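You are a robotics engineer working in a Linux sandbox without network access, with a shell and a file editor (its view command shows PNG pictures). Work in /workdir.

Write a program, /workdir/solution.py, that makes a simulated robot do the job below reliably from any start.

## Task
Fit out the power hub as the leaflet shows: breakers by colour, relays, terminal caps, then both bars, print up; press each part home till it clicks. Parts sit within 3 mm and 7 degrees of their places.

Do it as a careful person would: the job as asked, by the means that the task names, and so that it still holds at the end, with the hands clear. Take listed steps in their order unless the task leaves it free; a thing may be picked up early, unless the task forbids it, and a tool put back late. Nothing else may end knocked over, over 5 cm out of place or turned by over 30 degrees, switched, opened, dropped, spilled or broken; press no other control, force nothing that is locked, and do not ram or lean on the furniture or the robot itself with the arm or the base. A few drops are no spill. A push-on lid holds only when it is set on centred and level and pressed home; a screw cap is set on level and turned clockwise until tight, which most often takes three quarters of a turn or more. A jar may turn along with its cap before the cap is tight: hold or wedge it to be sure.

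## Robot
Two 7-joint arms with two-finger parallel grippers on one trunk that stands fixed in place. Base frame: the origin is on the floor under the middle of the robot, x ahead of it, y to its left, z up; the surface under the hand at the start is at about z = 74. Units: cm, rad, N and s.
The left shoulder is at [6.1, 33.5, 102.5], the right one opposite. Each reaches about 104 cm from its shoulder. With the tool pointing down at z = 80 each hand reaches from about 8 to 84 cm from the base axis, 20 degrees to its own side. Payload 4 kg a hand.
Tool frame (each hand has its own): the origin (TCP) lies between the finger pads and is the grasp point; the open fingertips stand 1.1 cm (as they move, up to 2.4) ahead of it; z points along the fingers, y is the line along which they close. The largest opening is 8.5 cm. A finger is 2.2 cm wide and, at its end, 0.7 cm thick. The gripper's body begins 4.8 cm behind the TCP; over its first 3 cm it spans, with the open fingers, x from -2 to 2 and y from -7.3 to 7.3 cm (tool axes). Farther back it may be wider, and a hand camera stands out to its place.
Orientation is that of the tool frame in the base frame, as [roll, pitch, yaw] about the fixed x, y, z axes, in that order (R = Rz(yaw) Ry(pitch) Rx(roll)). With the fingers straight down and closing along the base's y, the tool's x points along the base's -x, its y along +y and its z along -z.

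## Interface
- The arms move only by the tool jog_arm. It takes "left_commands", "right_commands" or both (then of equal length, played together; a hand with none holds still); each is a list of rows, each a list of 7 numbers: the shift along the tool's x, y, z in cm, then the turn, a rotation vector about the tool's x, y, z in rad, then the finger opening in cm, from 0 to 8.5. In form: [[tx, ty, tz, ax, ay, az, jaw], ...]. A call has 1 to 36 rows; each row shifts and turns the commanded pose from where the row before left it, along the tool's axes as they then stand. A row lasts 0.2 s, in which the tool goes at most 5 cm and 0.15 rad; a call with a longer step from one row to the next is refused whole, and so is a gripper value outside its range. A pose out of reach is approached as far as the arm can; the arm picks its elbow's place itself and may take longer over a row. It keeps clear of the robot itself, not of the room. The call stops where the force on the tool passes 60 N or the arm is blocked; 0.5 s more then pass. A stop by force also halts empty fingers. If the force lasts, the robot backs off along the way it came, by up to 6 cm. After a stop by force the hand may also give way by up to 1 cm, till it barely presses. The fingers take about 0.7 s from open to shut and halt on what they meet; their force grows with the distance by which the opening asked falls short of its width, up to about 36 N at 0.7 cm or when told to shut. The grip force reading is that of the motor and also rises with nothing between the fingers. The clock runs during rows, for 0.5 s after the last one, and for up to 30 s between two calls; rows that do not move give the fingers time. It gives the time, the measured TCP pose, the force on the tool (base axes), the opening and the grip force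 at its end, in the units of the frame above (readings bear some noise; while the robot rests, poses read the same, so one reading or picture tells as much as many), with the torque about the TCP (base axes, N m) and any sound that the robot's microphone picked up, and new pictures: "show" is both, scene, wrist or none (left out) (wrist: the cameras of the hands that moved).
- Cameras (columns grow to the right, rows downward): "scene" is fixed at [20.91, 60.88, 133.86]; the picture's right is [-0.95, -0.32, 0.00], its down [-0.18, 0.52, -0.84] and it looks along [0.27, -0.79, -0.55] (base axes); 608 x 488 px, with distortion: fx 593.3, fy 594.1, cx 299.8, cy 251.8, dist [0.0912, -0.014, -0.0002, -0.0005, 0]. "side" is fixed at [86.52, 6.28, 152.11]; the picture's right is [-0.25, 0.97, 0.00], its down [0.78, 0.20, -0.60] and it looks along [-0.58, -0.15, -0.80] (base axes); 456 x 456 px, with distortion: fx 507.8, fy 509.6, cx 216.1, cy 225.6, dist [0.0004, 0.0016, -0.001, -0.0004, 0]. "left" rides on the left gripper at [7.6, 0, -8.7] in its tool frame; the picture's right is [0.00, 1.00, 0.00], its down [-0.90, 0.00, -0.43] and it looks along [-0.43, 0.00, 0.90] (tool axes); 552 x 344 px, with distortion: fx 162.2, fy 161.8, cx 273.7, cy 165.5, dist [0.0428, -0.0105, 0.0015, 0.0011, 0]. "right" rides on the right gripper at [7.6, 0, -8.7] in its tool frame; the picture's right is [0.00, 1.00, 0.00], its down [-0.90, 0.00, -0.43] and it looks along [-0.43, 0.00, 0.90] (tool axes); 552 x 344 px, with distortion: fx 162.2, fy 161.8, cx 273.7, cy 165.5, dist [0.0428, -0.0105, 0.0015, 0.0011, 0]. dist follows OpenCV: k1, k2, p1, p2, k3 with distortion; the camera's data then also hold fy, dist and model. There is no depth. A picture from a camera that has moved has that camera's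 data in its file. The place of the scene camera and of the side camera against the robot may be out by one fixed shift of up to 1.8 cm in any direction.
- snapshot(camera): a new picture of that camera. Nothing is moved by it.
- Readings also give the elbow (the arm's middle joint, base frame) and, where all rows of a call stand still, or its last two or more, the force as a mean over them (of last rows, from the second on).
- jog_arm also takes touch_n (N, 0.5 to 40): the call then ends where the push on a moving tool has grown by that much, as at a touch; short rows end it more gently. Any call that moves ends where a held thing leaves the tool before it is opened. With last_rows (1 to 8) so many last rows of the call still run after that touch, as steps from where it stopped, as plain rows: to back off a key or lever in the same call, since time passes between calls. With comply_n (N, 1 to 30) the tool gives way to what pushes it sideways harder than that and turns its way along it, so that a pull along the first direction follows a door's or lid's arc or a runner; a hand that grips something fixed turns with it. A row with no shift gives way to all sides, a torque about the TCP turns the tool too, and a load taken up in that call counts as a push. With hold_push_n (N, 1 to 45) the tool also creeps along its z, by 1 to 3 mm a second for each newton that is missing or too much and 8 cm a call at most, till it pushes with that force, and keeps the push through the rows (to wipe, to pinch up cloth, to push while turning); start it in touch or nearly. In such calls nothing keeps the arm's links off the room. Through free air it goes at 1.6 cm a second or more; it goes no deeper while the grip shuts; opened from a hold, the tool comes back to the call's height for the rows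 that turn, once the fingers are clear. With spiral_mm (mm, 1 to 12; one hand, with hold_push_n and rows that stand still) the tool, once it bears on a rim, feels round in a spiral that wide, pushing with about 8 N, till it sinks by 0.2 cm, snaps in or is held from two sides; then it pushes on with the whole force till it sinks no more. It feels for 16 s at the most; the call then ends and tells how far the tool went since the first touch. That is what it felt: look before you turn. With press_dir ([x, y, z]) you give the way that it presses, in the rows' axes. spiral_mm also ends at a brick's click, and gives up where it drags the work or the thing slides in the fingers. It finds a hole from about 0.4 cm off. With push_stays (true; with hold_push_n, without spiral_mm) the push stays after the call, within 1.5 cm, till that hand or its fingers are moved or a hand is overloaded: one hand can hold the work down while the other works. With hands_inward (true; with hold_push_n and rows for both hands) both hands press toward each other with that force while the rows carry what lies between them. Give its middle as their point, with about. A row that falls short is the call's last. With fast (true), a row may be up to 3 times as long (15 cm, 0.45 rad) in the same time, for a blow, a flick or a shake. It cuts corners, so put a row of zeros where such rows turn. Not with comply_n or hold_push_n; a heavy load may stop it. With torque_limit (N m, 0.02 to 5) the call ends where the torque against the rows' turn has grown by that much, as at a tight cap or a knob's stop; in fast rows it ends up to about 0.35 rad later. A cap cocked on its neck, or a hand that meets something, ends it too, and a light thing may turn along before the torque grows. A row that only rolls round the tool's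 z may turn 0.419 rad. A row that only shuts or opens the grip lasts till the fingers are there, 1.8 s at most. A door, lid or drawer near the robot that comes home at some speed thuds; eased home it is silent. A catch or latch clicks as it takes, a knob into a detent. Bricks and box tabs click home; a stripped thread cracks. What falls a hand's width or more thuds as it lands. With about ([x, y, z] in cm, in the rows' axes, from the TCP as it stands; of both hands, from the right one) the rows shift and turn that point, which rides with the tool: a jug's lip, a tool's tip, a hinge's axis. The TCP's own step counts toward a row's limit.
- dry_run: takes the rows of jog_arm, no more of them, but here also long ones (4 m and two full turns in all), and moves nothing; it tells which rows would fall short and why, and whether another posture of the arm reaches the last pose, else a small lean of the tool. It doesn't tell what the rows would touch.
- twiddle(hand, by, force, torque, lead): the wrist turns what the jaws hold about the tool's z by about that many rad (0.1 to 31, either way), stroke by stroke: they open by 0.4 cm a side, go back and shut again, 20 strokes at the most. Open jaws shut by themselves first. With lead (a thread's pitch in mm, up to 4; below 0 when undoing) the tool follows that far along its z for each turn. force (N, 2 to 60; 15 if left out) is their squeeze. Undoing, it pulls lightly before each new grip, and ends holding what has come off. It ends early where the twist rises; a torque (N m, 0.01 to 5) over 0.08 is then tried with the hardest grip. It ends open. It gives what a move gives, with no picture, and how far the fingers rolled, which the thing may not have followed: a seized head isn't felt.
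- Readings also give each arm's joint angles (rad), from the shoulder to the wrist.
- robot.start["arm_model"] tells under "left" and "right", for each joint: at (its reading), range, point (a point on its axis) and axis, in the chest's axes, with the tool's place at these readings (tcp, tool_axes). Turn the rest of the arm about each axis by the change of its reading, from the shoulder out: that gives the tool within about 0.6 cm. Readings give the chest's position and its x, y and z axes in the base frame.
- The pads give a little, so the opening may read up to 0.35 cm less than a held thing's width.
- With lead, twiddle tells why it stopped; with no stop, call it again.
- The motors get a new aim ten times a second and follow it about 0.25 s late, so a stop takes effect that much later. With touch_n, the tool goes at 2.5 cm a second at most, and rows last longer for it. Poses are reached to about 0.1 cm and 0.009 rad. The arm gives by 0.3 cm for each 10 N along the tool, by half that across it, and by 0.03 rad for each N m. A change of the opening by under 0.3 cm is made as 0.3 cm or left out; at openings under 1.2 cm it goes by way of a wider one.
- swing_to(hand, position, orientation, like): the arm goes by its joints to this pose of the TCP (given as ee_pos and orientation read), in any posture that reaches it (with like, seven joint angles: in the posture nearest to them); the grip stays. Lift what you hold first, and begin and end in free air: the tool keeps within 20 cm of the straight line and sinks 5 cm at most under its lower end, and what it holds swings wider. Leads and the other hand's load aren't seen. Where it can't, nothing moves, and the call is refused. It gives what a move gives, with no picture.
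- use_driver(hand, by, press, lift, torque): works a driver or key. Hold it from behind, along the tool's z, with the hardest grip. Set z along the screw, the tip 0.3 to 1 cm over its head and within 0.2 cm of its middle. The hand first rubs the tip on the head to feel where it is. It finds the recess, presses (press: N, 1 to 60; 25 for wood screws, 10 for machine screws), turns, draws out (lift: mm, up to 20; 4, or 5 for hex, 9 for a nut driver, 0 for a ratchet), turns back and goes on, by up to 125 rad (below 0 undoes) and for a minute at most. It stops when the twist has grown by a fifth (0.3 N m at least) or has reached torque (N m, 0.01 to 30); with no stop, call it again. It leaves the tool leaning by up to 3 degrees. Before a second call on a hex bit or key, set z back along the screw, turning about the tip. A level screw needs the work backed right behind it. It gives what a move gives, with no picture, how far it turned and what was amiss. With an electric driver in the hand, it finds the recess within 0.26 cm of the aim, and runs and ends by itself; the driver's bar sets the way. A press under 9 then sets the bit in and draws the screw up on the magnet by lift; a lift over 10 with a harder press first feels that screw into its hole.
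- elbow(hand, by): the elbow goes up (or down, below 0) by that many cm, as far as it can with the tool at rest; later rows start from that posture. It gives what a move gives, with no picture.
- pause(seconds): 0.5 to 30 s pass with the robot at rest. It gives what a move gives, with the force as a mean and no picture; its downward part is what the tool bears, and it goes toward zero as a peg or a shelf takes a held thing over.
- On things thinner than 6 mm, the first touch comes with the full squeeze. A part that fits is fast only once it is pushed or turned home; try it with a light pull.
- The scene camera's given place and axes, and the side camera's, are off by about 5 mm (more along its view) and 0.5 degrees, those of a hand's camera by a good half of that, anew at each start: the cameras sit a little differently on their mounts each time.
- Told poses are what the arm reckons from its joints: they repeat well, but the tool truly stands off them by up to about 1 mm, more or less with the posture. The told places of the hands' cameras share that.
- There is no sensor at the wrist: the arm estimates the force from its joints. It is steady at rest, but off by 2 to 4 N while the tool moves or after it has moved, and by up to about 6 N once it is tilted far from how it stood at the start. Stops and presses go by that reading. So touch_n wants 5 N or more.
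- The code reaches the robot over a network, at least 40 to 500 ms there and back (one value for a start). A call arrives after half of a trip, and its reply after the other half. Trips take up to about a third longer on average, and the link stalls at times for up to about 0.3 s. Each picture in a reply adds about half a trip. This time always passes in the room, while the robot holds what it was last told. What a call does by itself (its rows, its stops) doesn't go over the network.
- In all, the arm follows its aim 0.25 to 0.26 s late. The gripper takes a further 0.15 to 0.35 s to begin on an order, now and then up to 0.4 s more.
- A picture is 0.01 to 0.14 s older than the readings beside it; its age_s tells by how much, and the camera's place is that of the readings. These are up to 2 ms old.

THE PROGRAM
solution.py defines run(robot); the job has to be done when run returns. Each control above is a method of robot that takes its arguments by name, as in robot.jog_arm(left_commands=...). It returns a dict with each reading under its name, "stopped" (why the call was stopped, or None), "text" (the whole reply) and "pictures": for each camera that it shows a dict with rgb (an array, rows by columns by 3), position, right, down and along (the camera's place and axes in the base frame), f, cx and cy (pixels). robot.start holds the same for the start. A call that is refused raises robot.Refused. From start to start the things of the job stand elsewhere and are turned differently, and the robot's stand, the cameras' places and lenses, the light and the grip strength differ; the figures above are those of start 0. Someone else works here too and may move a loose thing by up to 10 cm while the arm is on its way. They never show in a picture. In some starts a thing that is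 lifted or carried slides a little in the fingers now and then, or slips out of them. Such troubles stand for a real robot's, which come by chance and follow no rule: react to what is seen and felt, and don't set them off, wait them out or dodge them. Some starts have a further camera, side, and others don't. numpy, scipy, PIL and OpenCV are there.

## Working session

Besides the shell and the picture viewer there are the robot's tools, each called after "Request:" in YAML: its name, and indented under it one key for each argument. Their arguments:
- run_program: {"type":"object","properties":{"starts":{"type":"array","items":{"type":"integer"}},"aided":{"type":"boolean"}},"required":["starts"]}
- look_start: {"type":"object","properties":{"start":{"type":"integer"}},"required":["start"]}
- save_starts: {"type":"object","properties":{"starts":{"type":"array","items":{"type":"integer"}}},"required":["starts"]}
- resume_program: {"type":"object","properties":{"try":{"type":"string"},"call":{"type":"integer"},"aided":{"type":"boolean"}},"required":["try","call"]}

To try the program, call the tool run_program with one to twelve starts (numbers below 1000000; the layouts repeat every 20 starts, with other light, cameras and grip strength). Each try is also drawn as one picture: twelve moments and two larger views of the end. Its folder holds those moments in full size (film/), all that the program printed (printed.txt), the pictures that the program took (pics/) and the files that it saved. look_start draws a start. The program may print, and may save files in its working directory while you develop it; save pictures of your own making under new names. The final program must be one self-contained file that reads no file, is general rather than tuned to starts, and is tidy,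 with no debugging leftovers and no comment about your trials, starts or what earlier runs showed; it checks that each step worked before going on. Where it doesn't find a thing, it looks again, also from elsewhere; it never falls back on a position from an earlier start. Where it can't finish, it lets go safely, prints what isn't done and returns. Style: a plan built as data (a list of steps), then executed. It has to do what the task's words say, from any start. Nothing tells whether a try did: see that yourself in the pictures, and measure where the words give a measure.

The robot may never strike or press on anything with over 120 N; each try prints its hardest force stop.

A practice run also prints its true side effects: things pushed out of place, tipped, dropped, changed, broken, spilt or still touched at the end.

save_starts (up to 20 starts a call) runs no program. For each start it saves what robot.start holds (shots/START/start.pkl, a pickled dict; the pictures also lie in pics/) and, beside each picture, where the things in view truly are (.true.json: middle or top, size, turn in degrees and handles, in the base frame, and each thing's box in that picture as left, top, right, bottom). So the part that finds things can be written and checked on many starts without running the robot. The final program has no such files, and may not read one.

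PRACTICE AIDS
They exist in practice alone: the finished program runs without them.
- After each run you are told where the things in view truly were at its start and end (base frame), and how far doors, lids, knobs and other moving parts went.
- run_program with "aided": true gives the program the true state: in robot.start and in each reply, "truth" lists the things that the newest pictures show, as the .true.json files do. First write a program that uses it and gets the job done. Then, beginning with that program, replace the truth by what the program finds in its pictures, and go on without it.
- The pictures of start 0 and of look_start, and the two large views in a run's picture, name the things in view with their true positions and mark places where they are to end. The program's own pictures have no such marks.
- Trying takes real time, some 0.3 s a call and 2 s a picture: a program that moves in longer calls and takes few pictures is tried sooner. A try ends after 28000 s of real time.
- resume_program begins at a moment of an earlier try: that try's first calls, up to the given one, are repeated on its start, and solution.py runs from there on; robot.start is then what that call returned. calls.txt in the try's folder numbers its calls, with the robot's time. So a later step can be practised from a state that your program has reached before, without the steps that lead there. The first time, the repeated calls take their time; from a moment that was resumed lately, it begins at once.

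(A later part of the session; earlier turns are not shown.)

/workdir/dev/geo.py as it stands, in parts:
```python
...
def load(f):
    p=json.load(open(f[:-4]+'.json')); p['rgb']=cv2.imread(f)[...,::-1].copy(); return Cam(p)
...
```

View /workdir/runs/038_start229/film.png

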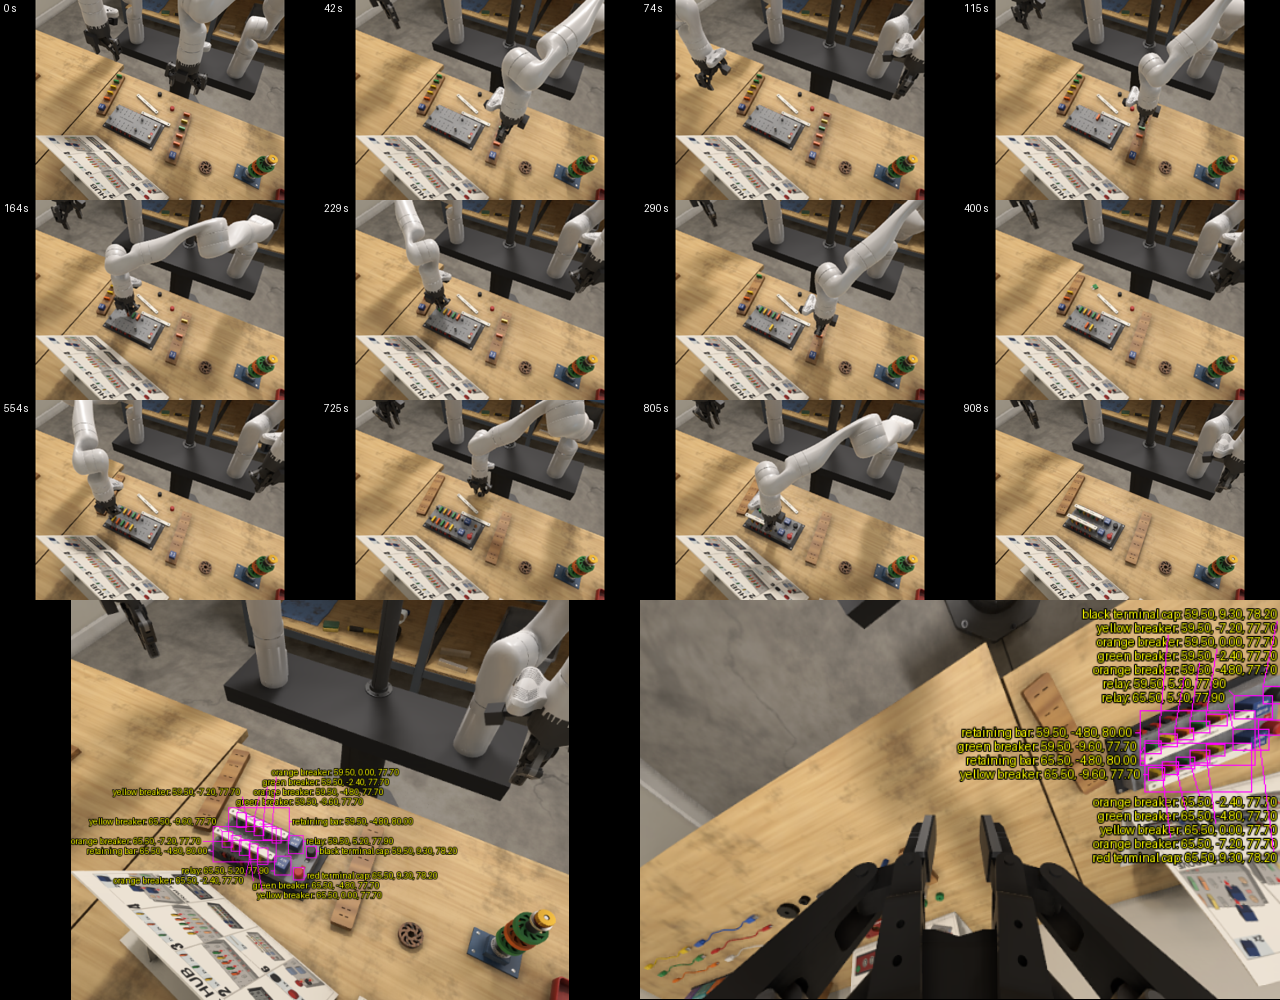

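Request:
run_program:
  starts: [230,231,232,233,234,235,236,237,238,239]

```text
start 230: the program ran to its end; ended at 554 s after 267 calls; force stops 0; side effects: none; picture: runs/039_start230/film.png
truly, at the start (base frame, cm): relay middle [59.5, 25.9, 76.5], turned 19.0 degrees; relay middle [57.1, -19.9, 76.5], turned 5.0 degrees; orange breaker middle [50.4, 22.8, 76.4], turned 19.0 degrees; green breaker middle [39.6, -21.6, 76.4], turned 5.0 degrees; orange breaker middle [39.1, 18.9, 76.4], turned 19.0 degrees; yellow breaker middle [47.5, -20.8, 76.4], turned 5.0 degrees; green breaker middle [35.6, -22.0, 76.4], turned 5.0 degrees; yellow breaker middle [42.9, 20.2, 76.4], turned 19.0 degrees; orange breaker middle [51.5, -20.4, 76.4], turned 5.0 degrees; green breaker middle [46.6, 21.5, 76.4], turned 19.0 degrees; orange breaker middle [54.2, 24.1, 76.4], turned 19.0 degrees; yellow breaker middle [43.5, -21.2, 76.4], turned 5.0 degrees; black terminal cap middle [29.6, -16.0, 75.0], turned 9.0 degrees; retaining bar middle [31.3, 2.0, 74.5], turned -98.0 degrees; red terminal cap middle [29.9, 17.4, 75.0], turned -76.0 degrees; retaining bar middle [39.7, -7.8, 74.5], turned -81.0 degrees
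truly, at the end (base frame, cm): relay middle [49.5, 5.2, 77.9], turned 90.0 degrees; relay middle [55.5, 5.2, 77.9], turned -90.0 degrees; orange breaker middle [55.5, -2.4, 77.7], turned -90.0 degrees; green breaker middle [49.5, -9.6, 77.7], turned 90.0 degrees; orange breaker middle [49.5, 0.0, 77.7], turned -90.0 degrees; yellow breaker middle [55.5, -9.6, 77.7], turned 91.0 degrees; green breaker middle [55.5, -4.8, 77.7], turned 90.0 degrees; yellow breaker middle [55.5, 0.0, 77.7], turned -90.0 degrees; orange breaker middle [55.5, -7.2, 77.7], turned 90.0 degrees; green breaker middle [49.5, -2.4, 77.7], turned -90.0 degrees; orange breaker middle [49.5, -4.8, 77.7], turned -90.0 degrees; yellow breaker middle [49.5, -7.2, 77.7], turned 90.0 degrees; black terminal cap middle [49.5, 9.3, 78.2], turned 5.0 degrees; retaining bar middle [49.5, -4.8, 80.0], turned -90.0 degrees; red terminal cap middle [55.5, 9.3, 78.2], turned -76.0 degrees; retaining bar middle [55.5, -4.8, 80.0], turned -90.0 degrees
The hub is fitted out.

start 231: the program ran to its end; ended at 799 s after 416 calls; force stops 0; side effects: none; picture: runs/039_start231/film.png
truly, at the start (base frame, cm): relay middle [64.2, 24.2, 76.5], turned -5.0 degrees; relay middle [56.3, -18.6, 76.5], turned -3.0 degrees; orange breaker middle [54.7, 25.0, 76.4], turned -5.0 degrees; green breaker middle [38.7, -17.5, 76.4], turned -3.0 degrees; orange breaker middle [42.7, 26.0, 76.4], turned -5.0 degrees; yellow breaker middle [46.7, -18.0, 76.4], turned -3.0 degrees; green breaker middle [34.7, -17.3, 76.4], turned -3.0 degrees; yellow breaker middle [46.7, 25.7, 76.4], turned -5.0 degrees; orange breaker middle [50.7, -18.3, 76.4], turned -3.0 degrees; green breaker middle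 [50.7, 25.4, 76.4], turned -5.0 degrees; orange breaker middle [58.6, 24.7, 76.4], turned -5.0 degrees; yellow breaker middle [42.7, -17.8, 76.4], turned -3.0 degrees; black terminal cap middle [39.6, -9.3, 75.0], turned 130.0 degrees; retaining bar middle [35.6, 6.2, 74.5], turned -91.0 degrees; red terminal cap middle [43.7, 17.6, 75.0], turned 84.0 degrees; retaining bar middle [44.8, 0.4, 74.5], turned -90.0 degrees
truly, at the end (base frame, cm): relay middle [60.5, 10.2, 77.9], turned -90.0 degrees; relay middle [54.5, 10.2, 77.9], turned -90.0 degrees; orange breaker middle [54.5, 0.2, 77.7], turned -90.0 degrees; green breaker middle [54.5, -4.6, 77.7], turned 89.0 degrees; orange breaker middle [54.5, 5.0, 77.7], turned -90.0 degrees; yellow breaker middle [60.5, -4.6, 77.7], turned 90.0 degrees; green breaker middle [60.5, 0.2, 77.7], turned 90.0 degrees; yellow breaker middle [60.5, 5.0, 77.7], turned -90.0 degrees; orange breaker middle [60.5, -2.2, 77.7], turned 91.0 degrees; green breaker middle [54.5, 2.6, 77.7], turned -90.0 degrees; orange breaker middle [60.5, 2.6, 77.7], turned -91.0 degrees; yellow breaker middle [54.5, -2.2, 77.7], turned 90.0 degrees; black terminal cap middle [54.5, 14.3, 78.2], turned 130.0 degrees; retaining bar middle [60.5, 0.2, 80.0], turned -90.0 degrees; red terminal cap middle [60.5, 14.3, 78.2], turned -21.0 degrees; retaining bar middle [54.5, 0.2, 80.0], turned -90.0 degrees
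Could not yet fit the green breaker at -1.4 cm in the near row: the part is held askew
Could not yet fit the red cap at 10.3 cm in the far row: the left arm was stopped: stopped in row 7 (left hand): the held thing left the tool; the commanded pose is now the measured one
The hub is fitted out.

start 232: the program ran to its end; ended at 609 s after 286 calls; force stops 0; side effects: none; picture: runs/039_start232/film.png
truly, at the start (base frame, cm): relay middle [59.0, 16.7, 76.5], turned 2.0 degrees; relay middle [61.7, -26.3, 76.5], turned -2.0 degrees; orange breaker middle [49.4, 16.5, 76.4], turned 2.0 degrees; green breaker middle [44.1, -25.7, 76.4], turned -2.0 degrees; orange breaker middle [37.4, 16.1, 76.4], turned 2.0 degrees; yellow breaker middle [52.1, -26.0, 76.4], turned -2.0 degrees; green breaker middle [40.1, -25.5, 76.4], turned -2.0 degrees; yellow breaker middle [41.4, 16.2, 76.4], turned 2.0 degrees; orange breaker middle [56.1, -26.1, 76.4], turned -2.0 degrees; green breaker middle [45.4, 16.3, 76.4], turned 2.0 degrees; orange breaker middle [53.4, 16.6, 76.4], turned 2.0 degrees; yellow breaker middle [48.1, -25.8, 76.4], turned -2.0 degrees; black terminal cap middle [46.9, 2.0, 75.0], turned 27.0 degrees; retaining bar middle [35.7, 3.9, 74.5], turned -86.0 degrees; red terminal cap middle [43.9, 9.7, 75.0], turned 117.0 degrees; retaining bar middle [40.1, -10.5, 74.5], turned 86.0 degrees
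truly, at the end (base frame, cm): relay middle [60.5, 0.2, 77.9], turned 90.0 degrees; relay middle [54.5, 0.2, 77.9], turned -90.0 degrees; orange breaker middle [54.5, -5.0, 77.7], turned -90.0 degrees; green breaker middle [54.5, -14.6, 77.7], turned 90.0 degrees; orange breaker middle [54.5, -9.8, 77.7], turned -90.0 degrees; yellow breaker middle [60.5, -14.6, 77.7], turned 90.0 degrees; green breaker middle [60.5, -9.8, 77.7], turned 90.0 degrees; yellow breaker middle [60.5, -5.0, 77.7], turned -90.0 degrees; orange breaker middle [60.5, -12.2, 77.7], turned 90.0 degrees; green breaker middle [54.5, -7.4, 77.7], turned -90.0 degrees; orange breaker middle [60.5, -7.4, 77.7], turned -90.0 degrees; yellow breaker middle [54.5, -12.2, 77.7], turned 90.0 degrees; black terminal cap middle [54.5, 4.3, 78.2], turned 25.0 degrees; retaining bar middle [60.5, -9.8, 80.0], turned -90.0 degrees; red terminal cap middle [60.5, 4.3, 78.2], turned 117.0 degrees; retaining bar middle [54.5, -9.8, 80.0], turned 90.0 degrees
The hub is fitted out.

start 233: the program ran to its end; ended at 744 s after 324 calls; force stops 0; side effects: none; picture: runs/039_start233/film.png
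truly, at the start (base frame, cm): relay middle [57.8, 17.8, 76.5], turned -9.0 degrees; relay middle [56.3, -24.2, 76.5], turned 9.0 degrees; orange breaker middle [48.4, 19.3, 76.4], turned -9.0 degrees; green breaker middle [38.9, -26.9, 76.4], turned 9.0 degrees; orange breaker middle [36.5, 21.2, 76.4], turned -9.0 degrees; yellow breaker middle [46.8, -25.7, 76.4], turned 9.0 degrees; green breaker middle [34.9, -27.5, 76.4], turned 9.0 degrees; yellow breaker middle [40.5, 20.5, 76.4], turned -9.0 degrees; orange breaker middle [50.8, -25.1, 76.4], turned 9.0 degrees; green breaker middle [44.4, 19.9, 76.4], turned -9.0 degrees; orange breaker middle [52.3, 18.7, 76.4], turned -9.0 degrees; yellow breaker middle [42.9, -26.3, 76.4], turned 9.0 degrees; black terminal cap middle [28.8, -26.0, 75.0], turned -159.0 degrees; retaining bar middle [32.9, -9.0, 74.5], turned -100.0 degrees; red terminal cap middle [37.8, 5.9, 75.0], turned -152.0 degrees; retaining bar middle [40.3, -8.3, 74.5], turned -105.0 degrees
truly, at the end (base frame, cm): relay middle [55.5, 0.2, 77.9], turned -90.0 degrees; relay middle [49.5, 0.2, 77.9], turned 90.0 degrees; orange breaker middle [55.5, -7.4, 77.7], turned -89.0 degrees; green breaker middle [49.5, -14.6, 77.7], turned 90.0 degrees; orange breaker middle [49.5, -9.8, 77.7], turned -90.0 degrees; yellow breaker middle [55.5, -14.6, 77.7], turned 90.0 degrees; green breaker middle [55.5, -9.8, 77.7], turned 91.0 degrees; yellow breaker middle [55.5, -5.0, 77.7], turned -90.0 degrees; orange breaker middle [55.5, -12.2, 77.7], turned 90.0 degrees; green breaker middle [49.5, -7.4, 77.7], turned -90.0 degrees; orange breaker middle [49.5, -5.0, 77.7], turned -90.0 degrees; yellow breaker middle [49.5, -12.2, 77.7], turned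 90.0 degrees; black terminal cap middle [49.5, 4.3, 78.2], turned -71.0 degrees; retaining bar middle [55.5, -9.8, 80.0], turned -90.0 degrees; red terminal cap middle [55.5, 4.3, 78.2], turned -155.0 degrees; retaining bar middle [49.5, -9.8, 80.0], turned -90.0 degrees
Could not yet fit the orange breaker at -1.4 cm in the far row: the left arm was stopped: stopped in row 10 (left hand): the held thing left the tool; the commanded pose is now the measured one
Could not yet fit the black cap at 10.3 cm in the near row: the black part isn't where it was
The hub is fitted out.

start 234: the program ran to its end; ended at 598 s after 285 calls; force stops 0; side effects: none; picture: runs/039_start234/film.png
truly, at the start (base frame, cm): relay middle [70.1, 11.4, 76.5], turned -2.0 degrees; relay middle [62.0, -28.5, 76.5], turned -8.0 degrees; orange breaker middle [60.5, 11.7, 76.4], turned -2.0 degrees; green breaker middle [44.6, -26.1, 76.4], turned -8.0 degrees; orange breaker middle [48.5, 12.2, 76.4], turned -2.0 degrees; yellow breaker middle [52.5, -27.2, 76.4], turned -8.0 degrees; green breaker middle [40.6, -25.5, 76.4], turned -8.0 degrees; yellow breaker middle [52.5, 12.1, 76.4], turned -2.0 degrees; orange breaker middle [56.5, -27.7, 76.4], turned -8.0 degrees; green breaker middle [56.5, 11.9, 76.4], turned -2.0 degrees; orange breaker middle [64.5, 11.6, 76.4], turned -2.0 degrees; yellow breaker middle [48.6, -26.6, 76.4], turned -8.0 degrees; black terminal cap middle [39.3, -13.0, 75.0], turned 122.0 degrees; retaining bar middle [41.6, 1.5, 74.5], turned -108.0 degrees; red terminal cap middle [51.2, 5.4, 75.0], turned 106.0 degrees; retaining bar middle [49.2, -7.0, 74.5], turned -96.0 degrees
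truly, at the end (base frame, cm): relay middle [65.5, 0.2, 77.9], turned 90.0 degrees; relay middle [59.5, 0.2, 77.9], turned -90.0 degrees; orange breaker middle [65.5, -12.2, 77.7], turned 91.0 degrees; green breaker middle [59.5, -14.6, 77.7], turned 91.0 degrees; orange breaker middle [59.5, -9.8, 77.7], turned -90.0 degrees; yellow breaker middle [65.5, -5.0, 77.7], turned 90.0 degrees; green breaker middle [65.5, -9.8, 77.7], turned 90.0 degrees; yellow breaker middle [65.5, -14.6, 77.7], turned 90.0 degrees; orange breaker middle [65.5, -7.4, 77.7], turned 90.0 degrees; green breaker middle [59.5, -7.4, 77.7], turned -90.0 degrees; orange breaker middle [59.5, -5.0, 77.7], turned -90.0 degrees; yellow breaker middle [59.5, -12.2, 77.7], turned 90.0 degrees; black terminal cap middle [59.5, 4.3, 78.2], turned 120.0 degrees; retaining bar middle [59.5, -9.8, 80.0], turned -90.0 degrees; red terminal cap middle [65.5, 4.3, 78.2], turned 107.0 degrees; retaining bar middle [65.5, -9.8, 80.0], turned -90.0 degrees
The hub is fitted out.

start 235: the program ran to its end; ended at 617 s after 290 calls; force stops 0; side effects: none; picture: runs/039_start235/film.png
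truly, at the start (base frame, cm): relay middle [55.3, 26.9, 76.5], turned 6.0 degrees; relay middle [54.7, -16.9, 76.5], turned 0.0 degrees; orange breaker middle [45.7, 25.9, 76.4], turned 6.0 degrees; green breaker middle [37.1, -16.7, 76.4], turned 0.0 degrees; orange breaker middle [33.8, 24.7, 76.4], turned 6.0 degrees; yellow breaker middle [45.1, -16.8, 76.4], turned 0.0 degrees; green breaker middle [33.1, -16.7, 76.4], turned 0.0 degrees; yellow breaker middle [37.8, 25.1, 76.4], turned 6.0 degrees; orange breaker middle [49.1, -16.8, 76.4], turned 0.0 degrees; green breaker middle [41.8, 25.5, 76.4], turned 6.0 degrees; orange breaker middle [49.7, 26.3, 76.4], turned 6.0 degrees; yellow breaker middle [41.1, -16.8, 76.4], turned 0.0 degrees; black terminal cap middle [36.5, -10.0, 75.0], turned -179.0 degrees; retaining bar middle [35.7, 3.3, 74.5], turned -68.0 degrees; red terminal cap middle [38.1, 13.7, 75.0], turned 83.0 degrees; retaining bar middle [43.3, 9.6, 74.8], turned -80.0 degrees
truly, at the end (base frame, cm): relay middle [55.5, 10.2, 77.9], turned 90.0 degrees; relay middle [49.5, 10.2, 77.9], turned -90.0 degrees; orange breaker middle [55.5, 2.6, 77.7], turned -90.0 degrees; green breaker middle [55.5, 0.2, 77.7], turned 90.0 degrees; orange breaker middle [49.5, 0.2, 77.7], turned -90.0 degrees; yellow breaker middle [49.5, -2.2, 77.7], turned 91.0 degrees; green breaker middle [49.5, -4.6, 77.7], turned 90.0 degrees; yellow breaker middle [55.5, 5.0, 77.7], turned -90.0 degrees; orange breaker middle [55.5, -2.2, 77.7], turned 90.0 degrees; green breaker middle [49.5, 2.6, 77.7], turned -90.0 degrees; orange breaker middle [49.5, 5.0, 77.7], turned -90.0 degrees; yellow breaker middle [55.5, -4.6, 77.7], turned 90.0 degrees; black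 terminal cap middle [49.5, 14.3, 78.2], turned -178.0 degrees; retaining bar middle [55.5, 0.2, 80.0], turned -90.0 degrees; red terminal cap middle [55.5, 14.3, 78.2], turned 80.0 degrees; retaining bar middle [49.5, 0.2, 80.0], turned -90.0 degrees
Could not yet fit the white bar at -3.8 cm in the near row: the part is held askew
The hub is fitted out.

start 236: the program ran to its end; ended at 650 s after 287 calls; force stops 0; side effects: none; picture: runs/039_start236/film.png
truly, at the start (base frame, cm): relay middle [79.4, 19.7, 76.5], turned 8.0 degrees; relay middle [71.1, -25.5, 76.5], turned -13.0 degrees; orange breaker middle [69.9, 18.4, 76.4], turned 8.0 degrees; green breaker middle [53.9, -21.6, 76.4], turned -13.0 degrees; orange breaker middle [58.0, 16.8, 76.4], turned 8.0 degrees; yellow breaker middle [61.7, -23.4, 76.4], turned -13.0 degrees; green breaker middle [50.0, -20.7, 76.4], turned -13.0 degrees; yellow breaker middle [62.0, 17.3, 76.4], turned 8.0 degrees; orange breaker middle [65.6, -24.2, 76.4], turned -13.0 degrees; green breaker middle [65.9, 17.9, 76.4], turned 8.0 degrees; orange breaker middle [73.9, 18.9, 76.4], turned 8.0 degrees; yellow breaker middle [57.8, -22.5, 76.4], turned -13.0 degrees; black terminal cap middle [48.4, -9.3, 75.0], turned 109.0 degrees; retaining bar middle [53.5, -6.6, 74.5], turned -98.0 degrees; red terminal cap middle [52.1, 6.7, 75.0], turned -17.0 degrees; retaining bar middle [61.1, -0.1, 74.5], turned -83.0 degrees
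truly, at the end (base frame, cm): relay middle [69.5, 0.2, 77.9], turned -90.0 degrees; relay middle [75.5, 0.2, 77.9], turned 90.0 degrees; orange breaker middle [69.5, -5.0, 77.7], turned -90.0 degrees; green breaker middle [75.5, -9.8, 77.7], turned 90.0 degrees; orange breaker middle [75.5, -12.2, 77.7], turned -89.0 degrees; yellow breaker middle [75.5, -14.6, 77.7], turned 90.0 degrees; green breaker middle [69.5, -14.6, 77.7], turned 91.0 degrees; yellow breaker middle [75.5, -5.0, 77.7], turned -90.0 degrees; orange breaker middle [69.5, -9.8, 77.7], turned 90.0 degrees; green breaker middle [69.5, -7.4, 77.7], turned -90.0 degrees; orange breaker middle [75.5, -7.4, 77.7], turned 90.0 degrees; yellow breaker middle [69.5, -12.2, 77.7], turned 90.0 degrees; black terminal cap middle [69.5, 4.3, 78.2], turned 110.0 degrees; retaining bar middle [69.5, -9.8, 80.0], turned -90.0 degrees; red terminal cap middle [75.5, 4.3, 78.2], turned -18.0 degrees; retaining bar middle [75.5, -9.8, 80.0], turned -90.0 degrees
The hub is fitted out.

start 237: the program ran to its end; ended at 570 s after 278 calls; force stops 0; side effects: none; picture: runs/039_start237/film.png
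truly, at the start (base frame, cm): relay middle [74.6, 20.8, 76.5], turned 11.0 degrees; relay middle [72.8, -25.9, 76.5], turned -1.0 degrees; orange breaker middle [65.2, 18.9, 76.4], turned 11.0 degrees; green breaker middle [55.2, -25.7, 76.4], turned -1.0 degrees; orange breaker middle [53.4, 16.5, 76.4], turned 11.0 degrees; yellow breaker middle [63.2, -25.8, 76.4], turned -1.0 degrees; green breaker middle [51.2, -25.7, 76.4], turned -1.0 degrees; yellow breaker middle [57.3, 17.3, 76.4], turned 11.0 degrees; orange breaker middle [67.2, -25.9, 76.4], turned -1.0 degrees; green breaker middle [61.2, 18.1, 76.4], turned 11.0 degrees; orange breaker middle [69.1, 19.7, 76.4], turned 11.0 degrees; yellow breaker middle [59.2, -25.8, 76.4], turned -1.0 degrees; black terminal cap middle [52.8, -18.4, 75.0], turned -99.0 degrees; retaining bar middle [46.6, -12.2, 74.5], turned -97.0 degrees; red terminal cap middle [55.4, 9.2, 75.0], turned -83.0 degrees; retaining bar middle [56.2, -6.2, 74.5], turned -99.0 degrees
truly, at the end (base frame, cm): relay middle [64.5, 0.2, 77.9], turned 90.0 degrees; relay middle [70.5, 0.2, 77.9], turned 90.0 degrees; orange breaker middle [64.5, -9.8, 77.7], turned -90.0 degrees; green breaker middle [64.5, -14.6, 77.7], turned 90.0 degrees; orange breaker middle [70.5, -7.4, 77.7], turned 91.0 degrees; yellow breaker middle [70.5, -14.6, 77.7], turned 90.0 degrees; green breaker middle [70.5, -9.8, 77.7], turned 90.0 degrees; yellow breaker middle [70.5, -5.0, 77.7], turned -90.0 degrees; orange breaker middle [70.5, -12.2, 77.7], turned 90.0 degrees; green breaker middle [64.5, -7.4, 77.7], turned -90.0 degrees; orange breaker middle [64.5, -5.0, 77.7], turned -90.0 degrees; yellow breaker middle [64.5, -12.2, 77.7], turned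 90.0 degrees; black terminal cap middle [64.5, 4.3, 78.2], turned -98.0 degrees; retaining bar middle [64.5, -9.8, 80.0], turned -90.0 degrees; red terminal cap middle [70.5, 4.3, 78.2], turned -82.0 degrees; retaining bar middle [70.5, -9.8, 80.0], turned -90.0 degrees
The hub is fitted out.

start 238: the program ran to its end; ended at 613 s after 301 calls; force stops 0; side effects: none; picture: runs/039_start238/film.png
truly, at the start (base frame, cm): relay middle [67.3, 17.1, 76.5], turned 7.0 degrees; relay middle [69.5, -27.3, 76.5], turned 0.0 degrees; orange breaker middle [57.8, 16.0, 76.4], turned 7.0 degrees; green breaker middle [51.9, -27.3, 76.4], turned 0.0 degrees; orange breaker middle [45.9, 14.6, 76.4], turned 7.0 degrees; yellow breaker middle [59.9, -27.3, 76.4], turned 0.0 degrees; green breaker middle [47.9, -27.3, 76.4], turned 0.0 degrees; yellow breaker middle [49.9, 15.1, 76.4], turned 7.0 degrees; orange breaker middle [63.9, -27.3, 76.4], turned 0.0 degrees; green breaker middle [53.8, 15.5, 76.4], turned 7.0 degrees; orange breaker middle [61.8, 16.4, 76.4], turned 7.0 degrees; yellow breaker middle [55.9, -27.3, 76.4], turned 0.0 degrees; black terminal cap middle [41.0, -26.2, 75.0], turned -170.0 degrees; retaining bar middle [41.1, -6.9, 74.5], turned 104.0 degrees; red terminal cap middle [47.8, 3.7, 75.0], turned 137.0 degrees; retaining bar middle [51.3, -9.5, 74.5], turned -116.0 degrees
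truly, at the end (base frame, cm): relay middle [59.5, 0.2, 77.9], turned 90.0 degrees; relay middle [65.5, 0.2, 77.9], turned 90.0 degrees; orange breaker middle [59.5, -9.8, 77.7], turned -89.0 degrees; green breaker middle [59.5, -14.6, 77.7], turned 90.0 degrees; orange breaker middle [65.5, -7.4, 77.7], turned -89.0 degrees; yellow breaker middle [65.5, -14.6, 77.7], turned 90.0 degrees; green breaker middle [65.5, -9.8, 77.7], turned 90.0 degrees; yellow breaker middle [65.5, -5.0, 77.7], turned -89.0 degrees; orange breaker middle [65.5, -12.2, 77.7], turned 90.0 degrees; green breaker middle [59.5, -7.4, 77.7], turned -90.0 degrees; orange breaker middle [59.5, -5.0, 77.7], turned -91.0 degrees; yellow breaker middle [59.5, -12.2, 77.7], turned 90.0 degrees; black terminal cap middle [59.5, 4.3, 78.2], turned -171.0 degrees; retaining bar middle [65.5, -9.8, 80.0], turned 90.0 degrees; red terminal cap middle [65.5, 4.3, 78.2], turned 139.0 degrees; retaining bar middle [59.5, -9.8, 80.0], turned -90.0 degrees
The hub is fitted out.

start 239: the program ran to its end; ended at 545 s after 281 calls; force stops 0; side effects: none; picture: runs/039_start239/film.png
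truly, at the start (base frame, cm): relay middle [65.4, 22.9, 76.5], turned -25.0 degrees; relay middle [64.0, -15.7, 76.5], turned 4.0 degrees; orange breaker middle [56.7, 26.9, 76.4], turned -25.0 degrees; green breaker middle [46.4, -16.9, 76.4], turned 4.0 degrees; orange breaker middle [45.8, 31.9, 76.4], turned -25.0 degrees; yellow breaker middle [54.4, -16.4, 76.4], turned 4.0 degrees; green breaker middle [42.4, -17.2, 76.4], turned 4.0 degrees; yellow breaker middle [49.4, 30.3, 76.4], turned -25.0 degrees; orange breaker middle [58.4, -16.1, 76.4], turned 4.0 degrees; green breaker middle [53.1, 28.6, 76.4], turned -25.0 degrees; orange breaker middle [60.3, 25.2, 76.4], turned -25.0 degrees; yellow breaker middle [50.4, -16.7, 76.4], turned 4.0 degrees; black terminal cap middle [40.4, 1.4, 75.0], turned 96.0 degrees; retaining bar middle [44.1, 6.7, 74.5], turned -89.0 degrees; red terminal cap middle [39.5, 24.7, 75.0], turned -109.0 degrees; retaining bar middle [49.3, -0.3, 74.5], turned -97.0 degrees
truly, at the end (base frame, cm): relay middle [65.5, 10.2, 77.9], turned -90.0 degrees; relay middle [59.5, 10.2, 77.9], turned -90.0 degrees; orange breaker middle [59.5, 5.0, 77.7], turned -90.0 degrees; green breaker middle [59.5, -4.6, 77.7], turned 90.0 degrees; orange breaker middle [65.5, 2.6, 77.7], turned -90.0 degrees; yellow breaker middle [65.5, -4.6, 77.7], turned 90.0 degrees; green breaker middle [65.5, 0.2, 77.7], turned 90.0 degrees; yellow breaker middle [65.5, 5.0, 77.7], turned -90.0 degrees; orange breaker middle [65.5, -2.2, 77.7], turned 90.0 degrees; green breaker middle [59.5, 2.6, 77.7], turned -90.0 degrees; orange breaker middle [59.5, 0.2, 77.7], turned -90.0 degrees; yellow breaker middle [59.5, -2.2, 77.7], turned 90.0 degrees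; black terminal cap middle [59.5, 14.3, 78.2], turned 101.0 degrees; retaining bar middle [59.5, 0.2, 80.0], turned -90.0 degrees; red terminal cap middle [65.5, 14.3, 78.2], turned -109.0 degrees; retaining bar middle [65.5, 0.2, 80.0], turned -90.0 degrees
The hub is fitted out.
```

```bash
cd /workdir && cat > /tmp/chk039.py <<'E'
import re
hub={10:(52.5,-1),11:(57.5,4),12:(57.5,-6),13:(52.5,-6),14:(62.5,-6),15:(52.5,4),16:(72.5,-6),17:(67.5,-6),18:(62.5,-6),19:(62.5,4)}
names=['relay','relay','orange','green','orange','yellow','green','yellow','orange','green','orange','yellow','black','bar','red','bar']
E_={
230:"49.5 5.2 77.9 90;55.5 5.2 77.9 -90;55.5 -2.4 77.7 -90;49.5 -9.6 77.7 90;49.5 0 77.7 -90;55.5 -9.6 77.7 91;55.5 -4.8 77.7 90;55.5 0 77.7 -90;55.5 -7.2 77.7 90;49.5 -2.4 77.7 -90;49.5 -4.8 77.7 -90;49.5 -7.2 77.7 90;49.5 9.3 78.2 5;49.5 -4.8 80 -90;55.5 9.3 78.2 -76;55.5 -4.8 80 -90",
231:"60.5 10.2 77.9 -90;54.5 10.2 77.9 -90;54.5 0.2 77.7 -90;54.5 -4.6 77.7 89;54.5 5 77.7 -90;60.5 -4.6 77.7 90;60.5 0.2 77.7 90;60.5 5 77.7 -90;60.5 -2.2 77.7 91;54.5 2.6 77.7 -90;60.5 2.6 77.7 -91;54.5 -2.2 77.7 90;54.5 14.3 78.2 130;60.5 0.2 80 -90;60.5 14.3 78.2 -21;54.5 0.2 80 -90",
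232:"60.5 0.2 77.9 90;54.5 0.2 77.9 -90;54.5 -5 77.7 -90;54.5 -14.6 77.7 90;54.5 -9.8 77.7 -90;60.5 -14.6 77.7 90;60.5 -9.8 77.7 90;60.5 -5 77.7 -90;60.5 -12.2 77.7 90;54.5 -7.4 77.7 -90;60.5 -7.4 77.7 -90;54.5 -12.2 77.7 90;54.5 4.3 78.2 25;60.5 -9.8 80 -90;60.5 4.3 78.2 117;54.5 -9.8 80 90",
233:"55.5 0.2 77.9 -90;49.5 0.2 77.9 90;55.5 -7.4 77.7 -89;49.5 -14.6 77.7 90;49.5 -9.8 77.7 -90;55.5 -14.6 77.7 90;55.5 -9.8 77.7 91;55.5 -5 77.7 -90;55.5 -12.2 77.7 90;49.5 -7.4 77.7 -90;49.5 -5 77.7 -90;49.5 -12.2 77.7 90;49.5 4.3 78.2 -71;55.5 -9.8 80 -90;55.5 4.3 78.2 -155;49.5 -9.8 80 -90",
234:"65.5 0.2 77.9 90;59.5 0.2 77.9 -90;65.5 -12.2 77.7 91;59.5 -14.6 77.7 91;59.5 -9.8 77.7 -90;65.5 -5 77.7 90;65.5 -9.8 77.7 90;65.5 -14.6 77.7 90;65.5 -7.4 77.7 90;59.5 -7.4 77.7 -90;59.5 -5 77.7 -90;59.5 -12.2 77.7 90;59.5 4.3 78.2 120;59.5 -9.8 80 -90;65.5 4.3 78.2 107;65.5 -9.8 80 -90",
235:"55.5 10.2 77.9 90;49.5 10.2 77.9 -90;55.5 2.6 77.7 -90;55.5 0.2 77.7 90;49.5 0.2 77.7 -90;49.5 -2.2 77.7 91;49.5 -4.6 77.7 90;55.5 5 77.7 -90;55.5 -2.2 77.7 90;49.5 2.6 77.7 -90;49.5 5 77.7 -90;55.5 -4.6 77.7 90;49.5 14.3 78.2 -178;55.5 0.2 80 -90;55.5 14.3 78.2 80;49.5 0.2 80 -90",
236:"69.5 0.2 77.9 -90;75.5 0.2 77.9 90;69.5 -5 77.7 -90;75.5 -9.8 77.7 90;75.5 -12.2 77.7 -89;75.5 -14.6 77.7 90;69.5 -14.6 77.7 91;75.5 -5 77.7 -90;69.5 -9.8 77.7 90;69.5 -7.4 77.7 -90;75.5 -7.4 77.7 90;69.5 -12.2 77.7 90;69.5 4.3 78.2 110;69.5 -9.8 80 -90;75.5 4.3 78.2 -18;75.5 -9.8 80 -90",
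237:"64.5 0.2 77.9 90;70.5 0.2 77.9 90;64.5 -9.8 77.7 -90;64.5 -14.6 77.7 90;70.5 -7.4 77.7 91;70.5 -14.6 77.7 90;70.5 -9.8 77.7 90;70.5 -5 77.7 -90;70.5 -12.2 77.7 90;64.5 -7.4 77.7 -90;64.5 -5 77.7 -90;64.5 -12.2 77.7 90;64.5 4.3 78.2 -98;64.5 -9.8 80 -90;70.5 4.3 78.2 -82;70.5 -9.8 80 -90",
238:"59.5 0.2 77.9 90;65.5 0.2 77.9 90;59.5 -9.8 77.7 -89;59.5 -14.6 77.7 90;65.5 -7.4 77.7 -89;65.5 -14.6 77.7 90;65.5 -9.8 77.7 90;65.5 -5 77.7 -89;65.5 -12.2 77.7 90;59.5 -7.4 77.7 -90;59.5 -5 77.7 -91;59.5 -12.2 77.7 90;59.5 4.3 78.2 -171;65.5 -9.8 80 90;65.5 4.3 78.2 139;59.5 -9.8 80 -90",
239:"65.5 10.2 77.9 -90;59.5 10.2 77.9 -90;59.5 5 77.7 -90;59.5 -4.6 77.7 90;65.5 2.6 77.7 -90;65.5 -4.6 77.7 90;65.5 0.2 77.7 90;65.5 5 77.7 -90;65.5 -2.2 77.7 90;59.5 2.6 77.7 -90;59.5 0.2 77.7 -90;59.5 -2.2 77.7 90;59.5 14.3 78.2 101;59.5 0.2 80 -90;65.5 14.3 78.2 -109;65.5 0.2 80 -90"}
V=[1.0,-1.4,-3.8,-6.2,-8.6]
seats=[(c,-3,v,77.7) for c,v in zip(['orange','green','orange','yellow','green'],V)]+[(c,3,v,77.7) for c,v in zip(['yellow','orange','green','orange','yellow'],V)]
seats+=[('relay',s,6.2,77.9) for s in(-3,3)]+[('bar',s,-3.8,80) for s in(-3,3)]+[('red',3,10.3,78.2),('black',-3,10.3,78.2)]
for st,t in E_.items():
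    hx,hy=hub[st%20]; P=[list(map(float,p.split())) for p in t.split(';')]
    worst=0;wa=0;used=set()
    for c,u,v,z in seats:
        d,i=min((max(abs(p[0]-hx-u),abs(p[1]-hy-v),abs(p[2]-z)),i) for i,p in enumerate(P) if names[i]==c)
        used.add(i);worst=max(worst,d)
        if c not in('red','black'): wa=max(wa,abs(abs(P[i][3])-90))
    print(st,len(used),round(worst,2),wa)
E
python3 /tmp/chk039.py; ls runs/039_start231/film runs/039_start231/pics | tail -30; for s in 231 233 235; do echo == $s; cat runs/039_start$s/printed.txt; done
```

```text
230 16 0 1.0
231 16 0.0 1.0
232 16 0.0 0
233 16 0.0 1.0
234 16 0.0 1.0
235 16 0.0 1.0
236 16 0.0 1.0
237 16 0.0 1.0
238 16 0.0 1.0
239 16 0.0 0
396_left.json
396_left.png
397_left.json
397_left.png
400_left.json
400_left.png
402_left.json
402_left.png
412_left.json
412_left.png
415_left.json
415_left.png
417_left.json
417_left.png
426_left.json
426_left.png
427_left.json
427_left.png
430_left.json
430_left.png
432_left.json
432_left.png
446_left.json
446_left.png
449_left.json
449_left.png
451_left.json
451_left.png
465_left.json
465_left.png
== 231
Could not yet fit the green breaker at -1.4 cm in the near row: the part is held askew
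Could not yet fit the red cap at 10.3 cm in the far row: the left arm was stopped: stopped in row 7 (left hand): the held thing left the tool; the commanded pose is now the measured one
The hub is fitted out.
== 233
Could not yet fit the orange breaker at -1.4 cm in the far row: the left arm was stopped: stopped in row 10 (left hand): the held thing left the tool; the commanded pose is now the measured one
Could not yet fit the black cap at 10.3 cm in the near row: the black part isn't where it was
The hub is fitted out.
== 235
Could not yet fit the white bar at -3.8 cm in the near row: the part is held askew
The hub is fitted out.
```

View /workdir/runs/039_start231/film.png

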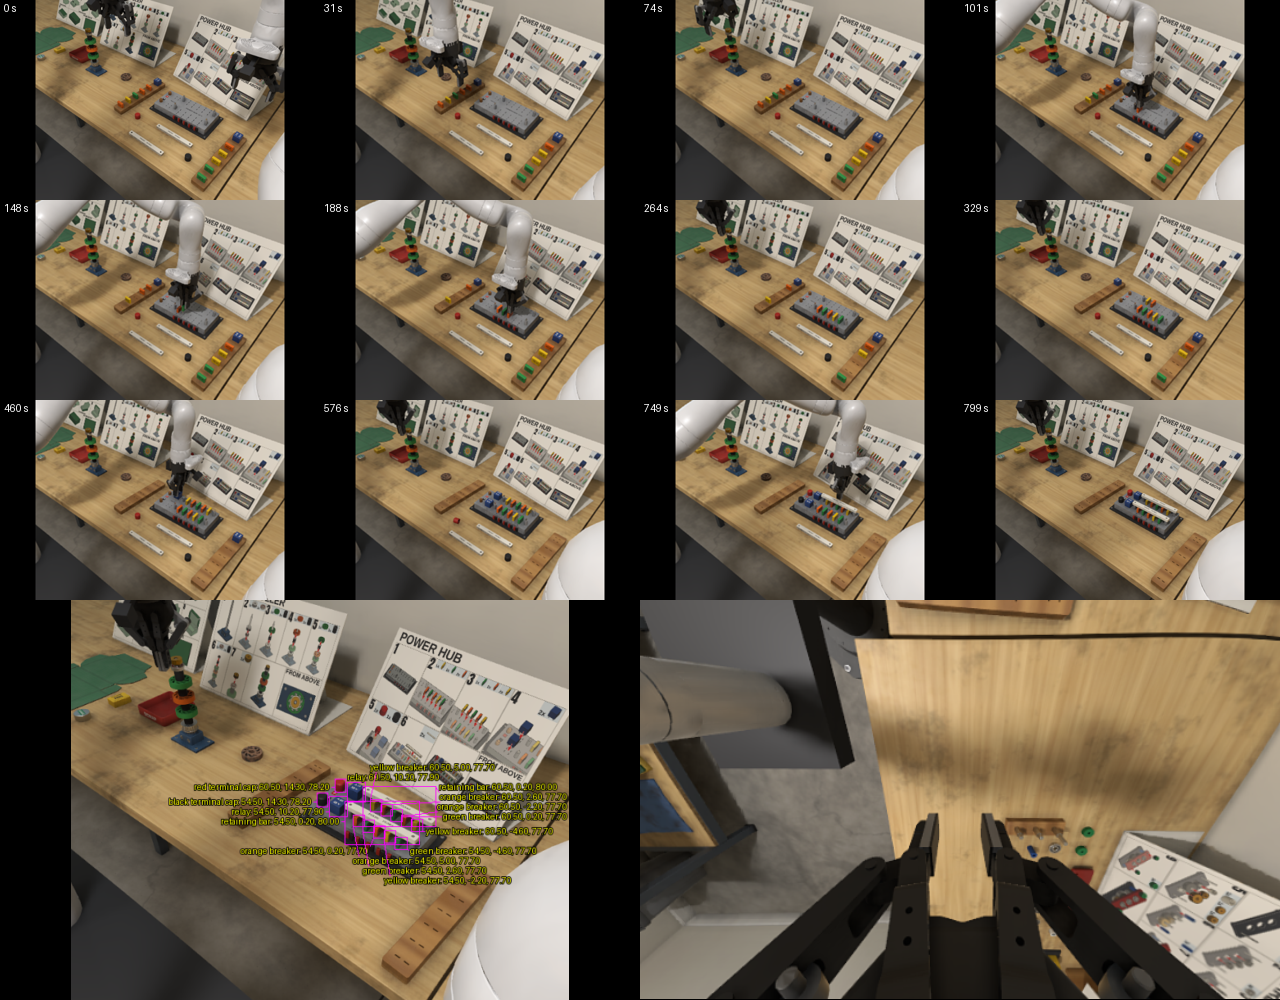

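View /workdir/runs/039_start233/film.png

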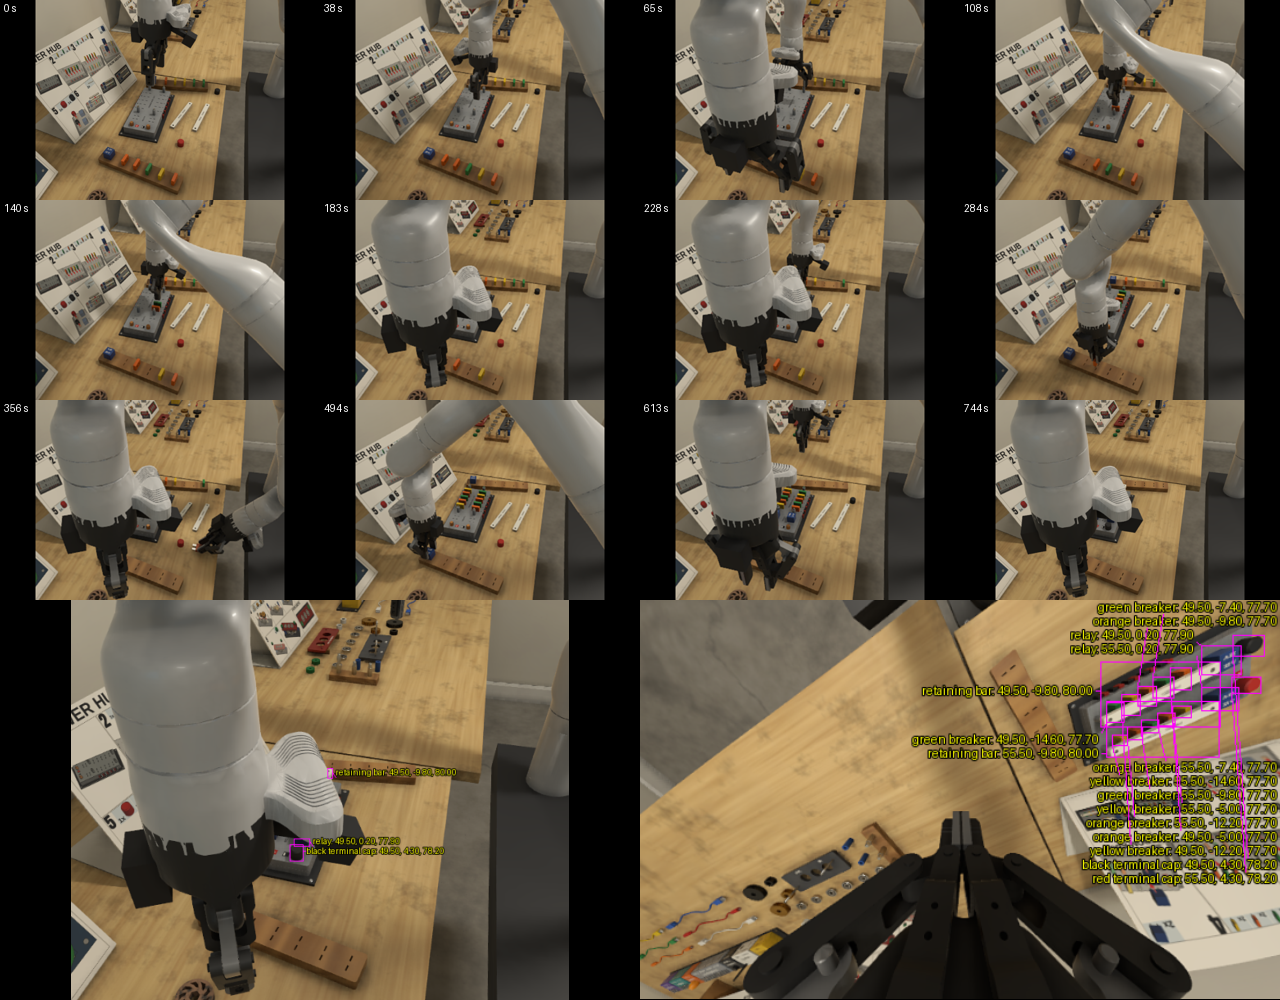

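View /workdir/runs/039_start235/film.png

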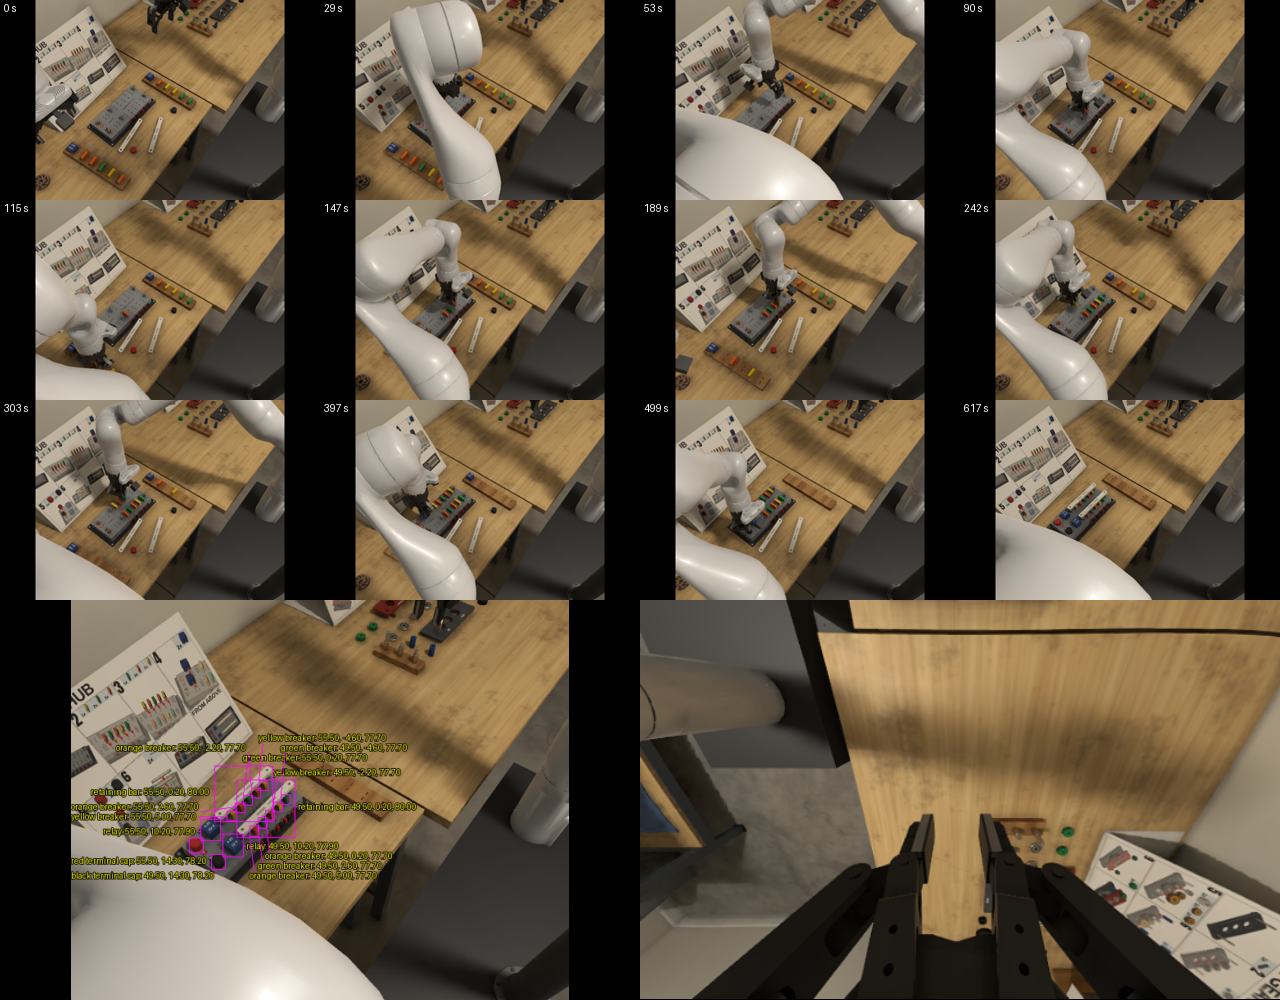

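```bash
cd /workdir && cat runs/039_start230/pics/$(ls runs/039_start230/pics | grep json | tail -1) | head -40; cat > /tmp/bars039.py <<'E'
import json,glob,numpy as np,cv2
hub={10:(52.5,-1),11:(57.5,4),12:(57.5,-6),13:(52.5,-6),14:(62.5,-6),15:(52.5,4),16:(72.5,-6),17:(67.5,-6),18:(62.5,-6),19:(62.5,4)}
tiles=[]
for st in range(230,240):
    hx,hy=hub[st%20]
    fs=sorted(glob.glob(f'runs/039_start{st}/pics/*.json'))
    fs=[f for f in fs if ('left' in f or 'right' in f) and 'true' not in f]
    f=fs[-1]; c=json.load(open(f)); im=cv2.imread(f[:-5]+'.png')
    ys,xs=np.meshgrid(np.linspace(hy+13,hy-13,620),np.linspace(hx+5,hx-5,240))
    P=np.stack([xs,ys,np.full_like(xs,80.3)],-1)-np.array(c['position'])
    R=np.array([c['right'],c['down'],c['along']]); q=P@R.T
    K=np.array([[c.get('fx',c.get('f')),0,c['cx']],[0,c.get('fy',c.get('f')),c['cy']],[0,0,1.]])
    uv,_=cv2.projectPoints(q.reshape(-1,3),np.zeros(3),np.zeros(3),K,np.array(c['dist'],float))
    uv=uv.reshape(240,620,2).astype(np.float32)
    t=cv2.remap(im,uv[...,0],uv[...,1],cv2.INTER_CUBIC)
    cv2.putText(t,str(st),(5,125),0,0.6,(0,255,255),2); tiles.append(t)
cv2.imwrite('/tmp/bars039.png',np.vstack([np.hstack(tiles[i:i+2]) for i in range(0,10,2)]))
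E
python3 /tmp/bars039.py
```

```text
{"position": [49.0, -4.85, 96.92], "right": [-0.0034, 1.0, -0.0041], "down": [0.9007, 0.0048, 0.4346], "along": [0.4346, -0.0022, -0.9007], "f": 162.2, "cx": 273.7, "cy": 165.5, "fy": 161.8, "dist": [0.0428, -0.0105, 0.0015, 0.0011, 0], "model": "radial", "age_s": 0.035}
```

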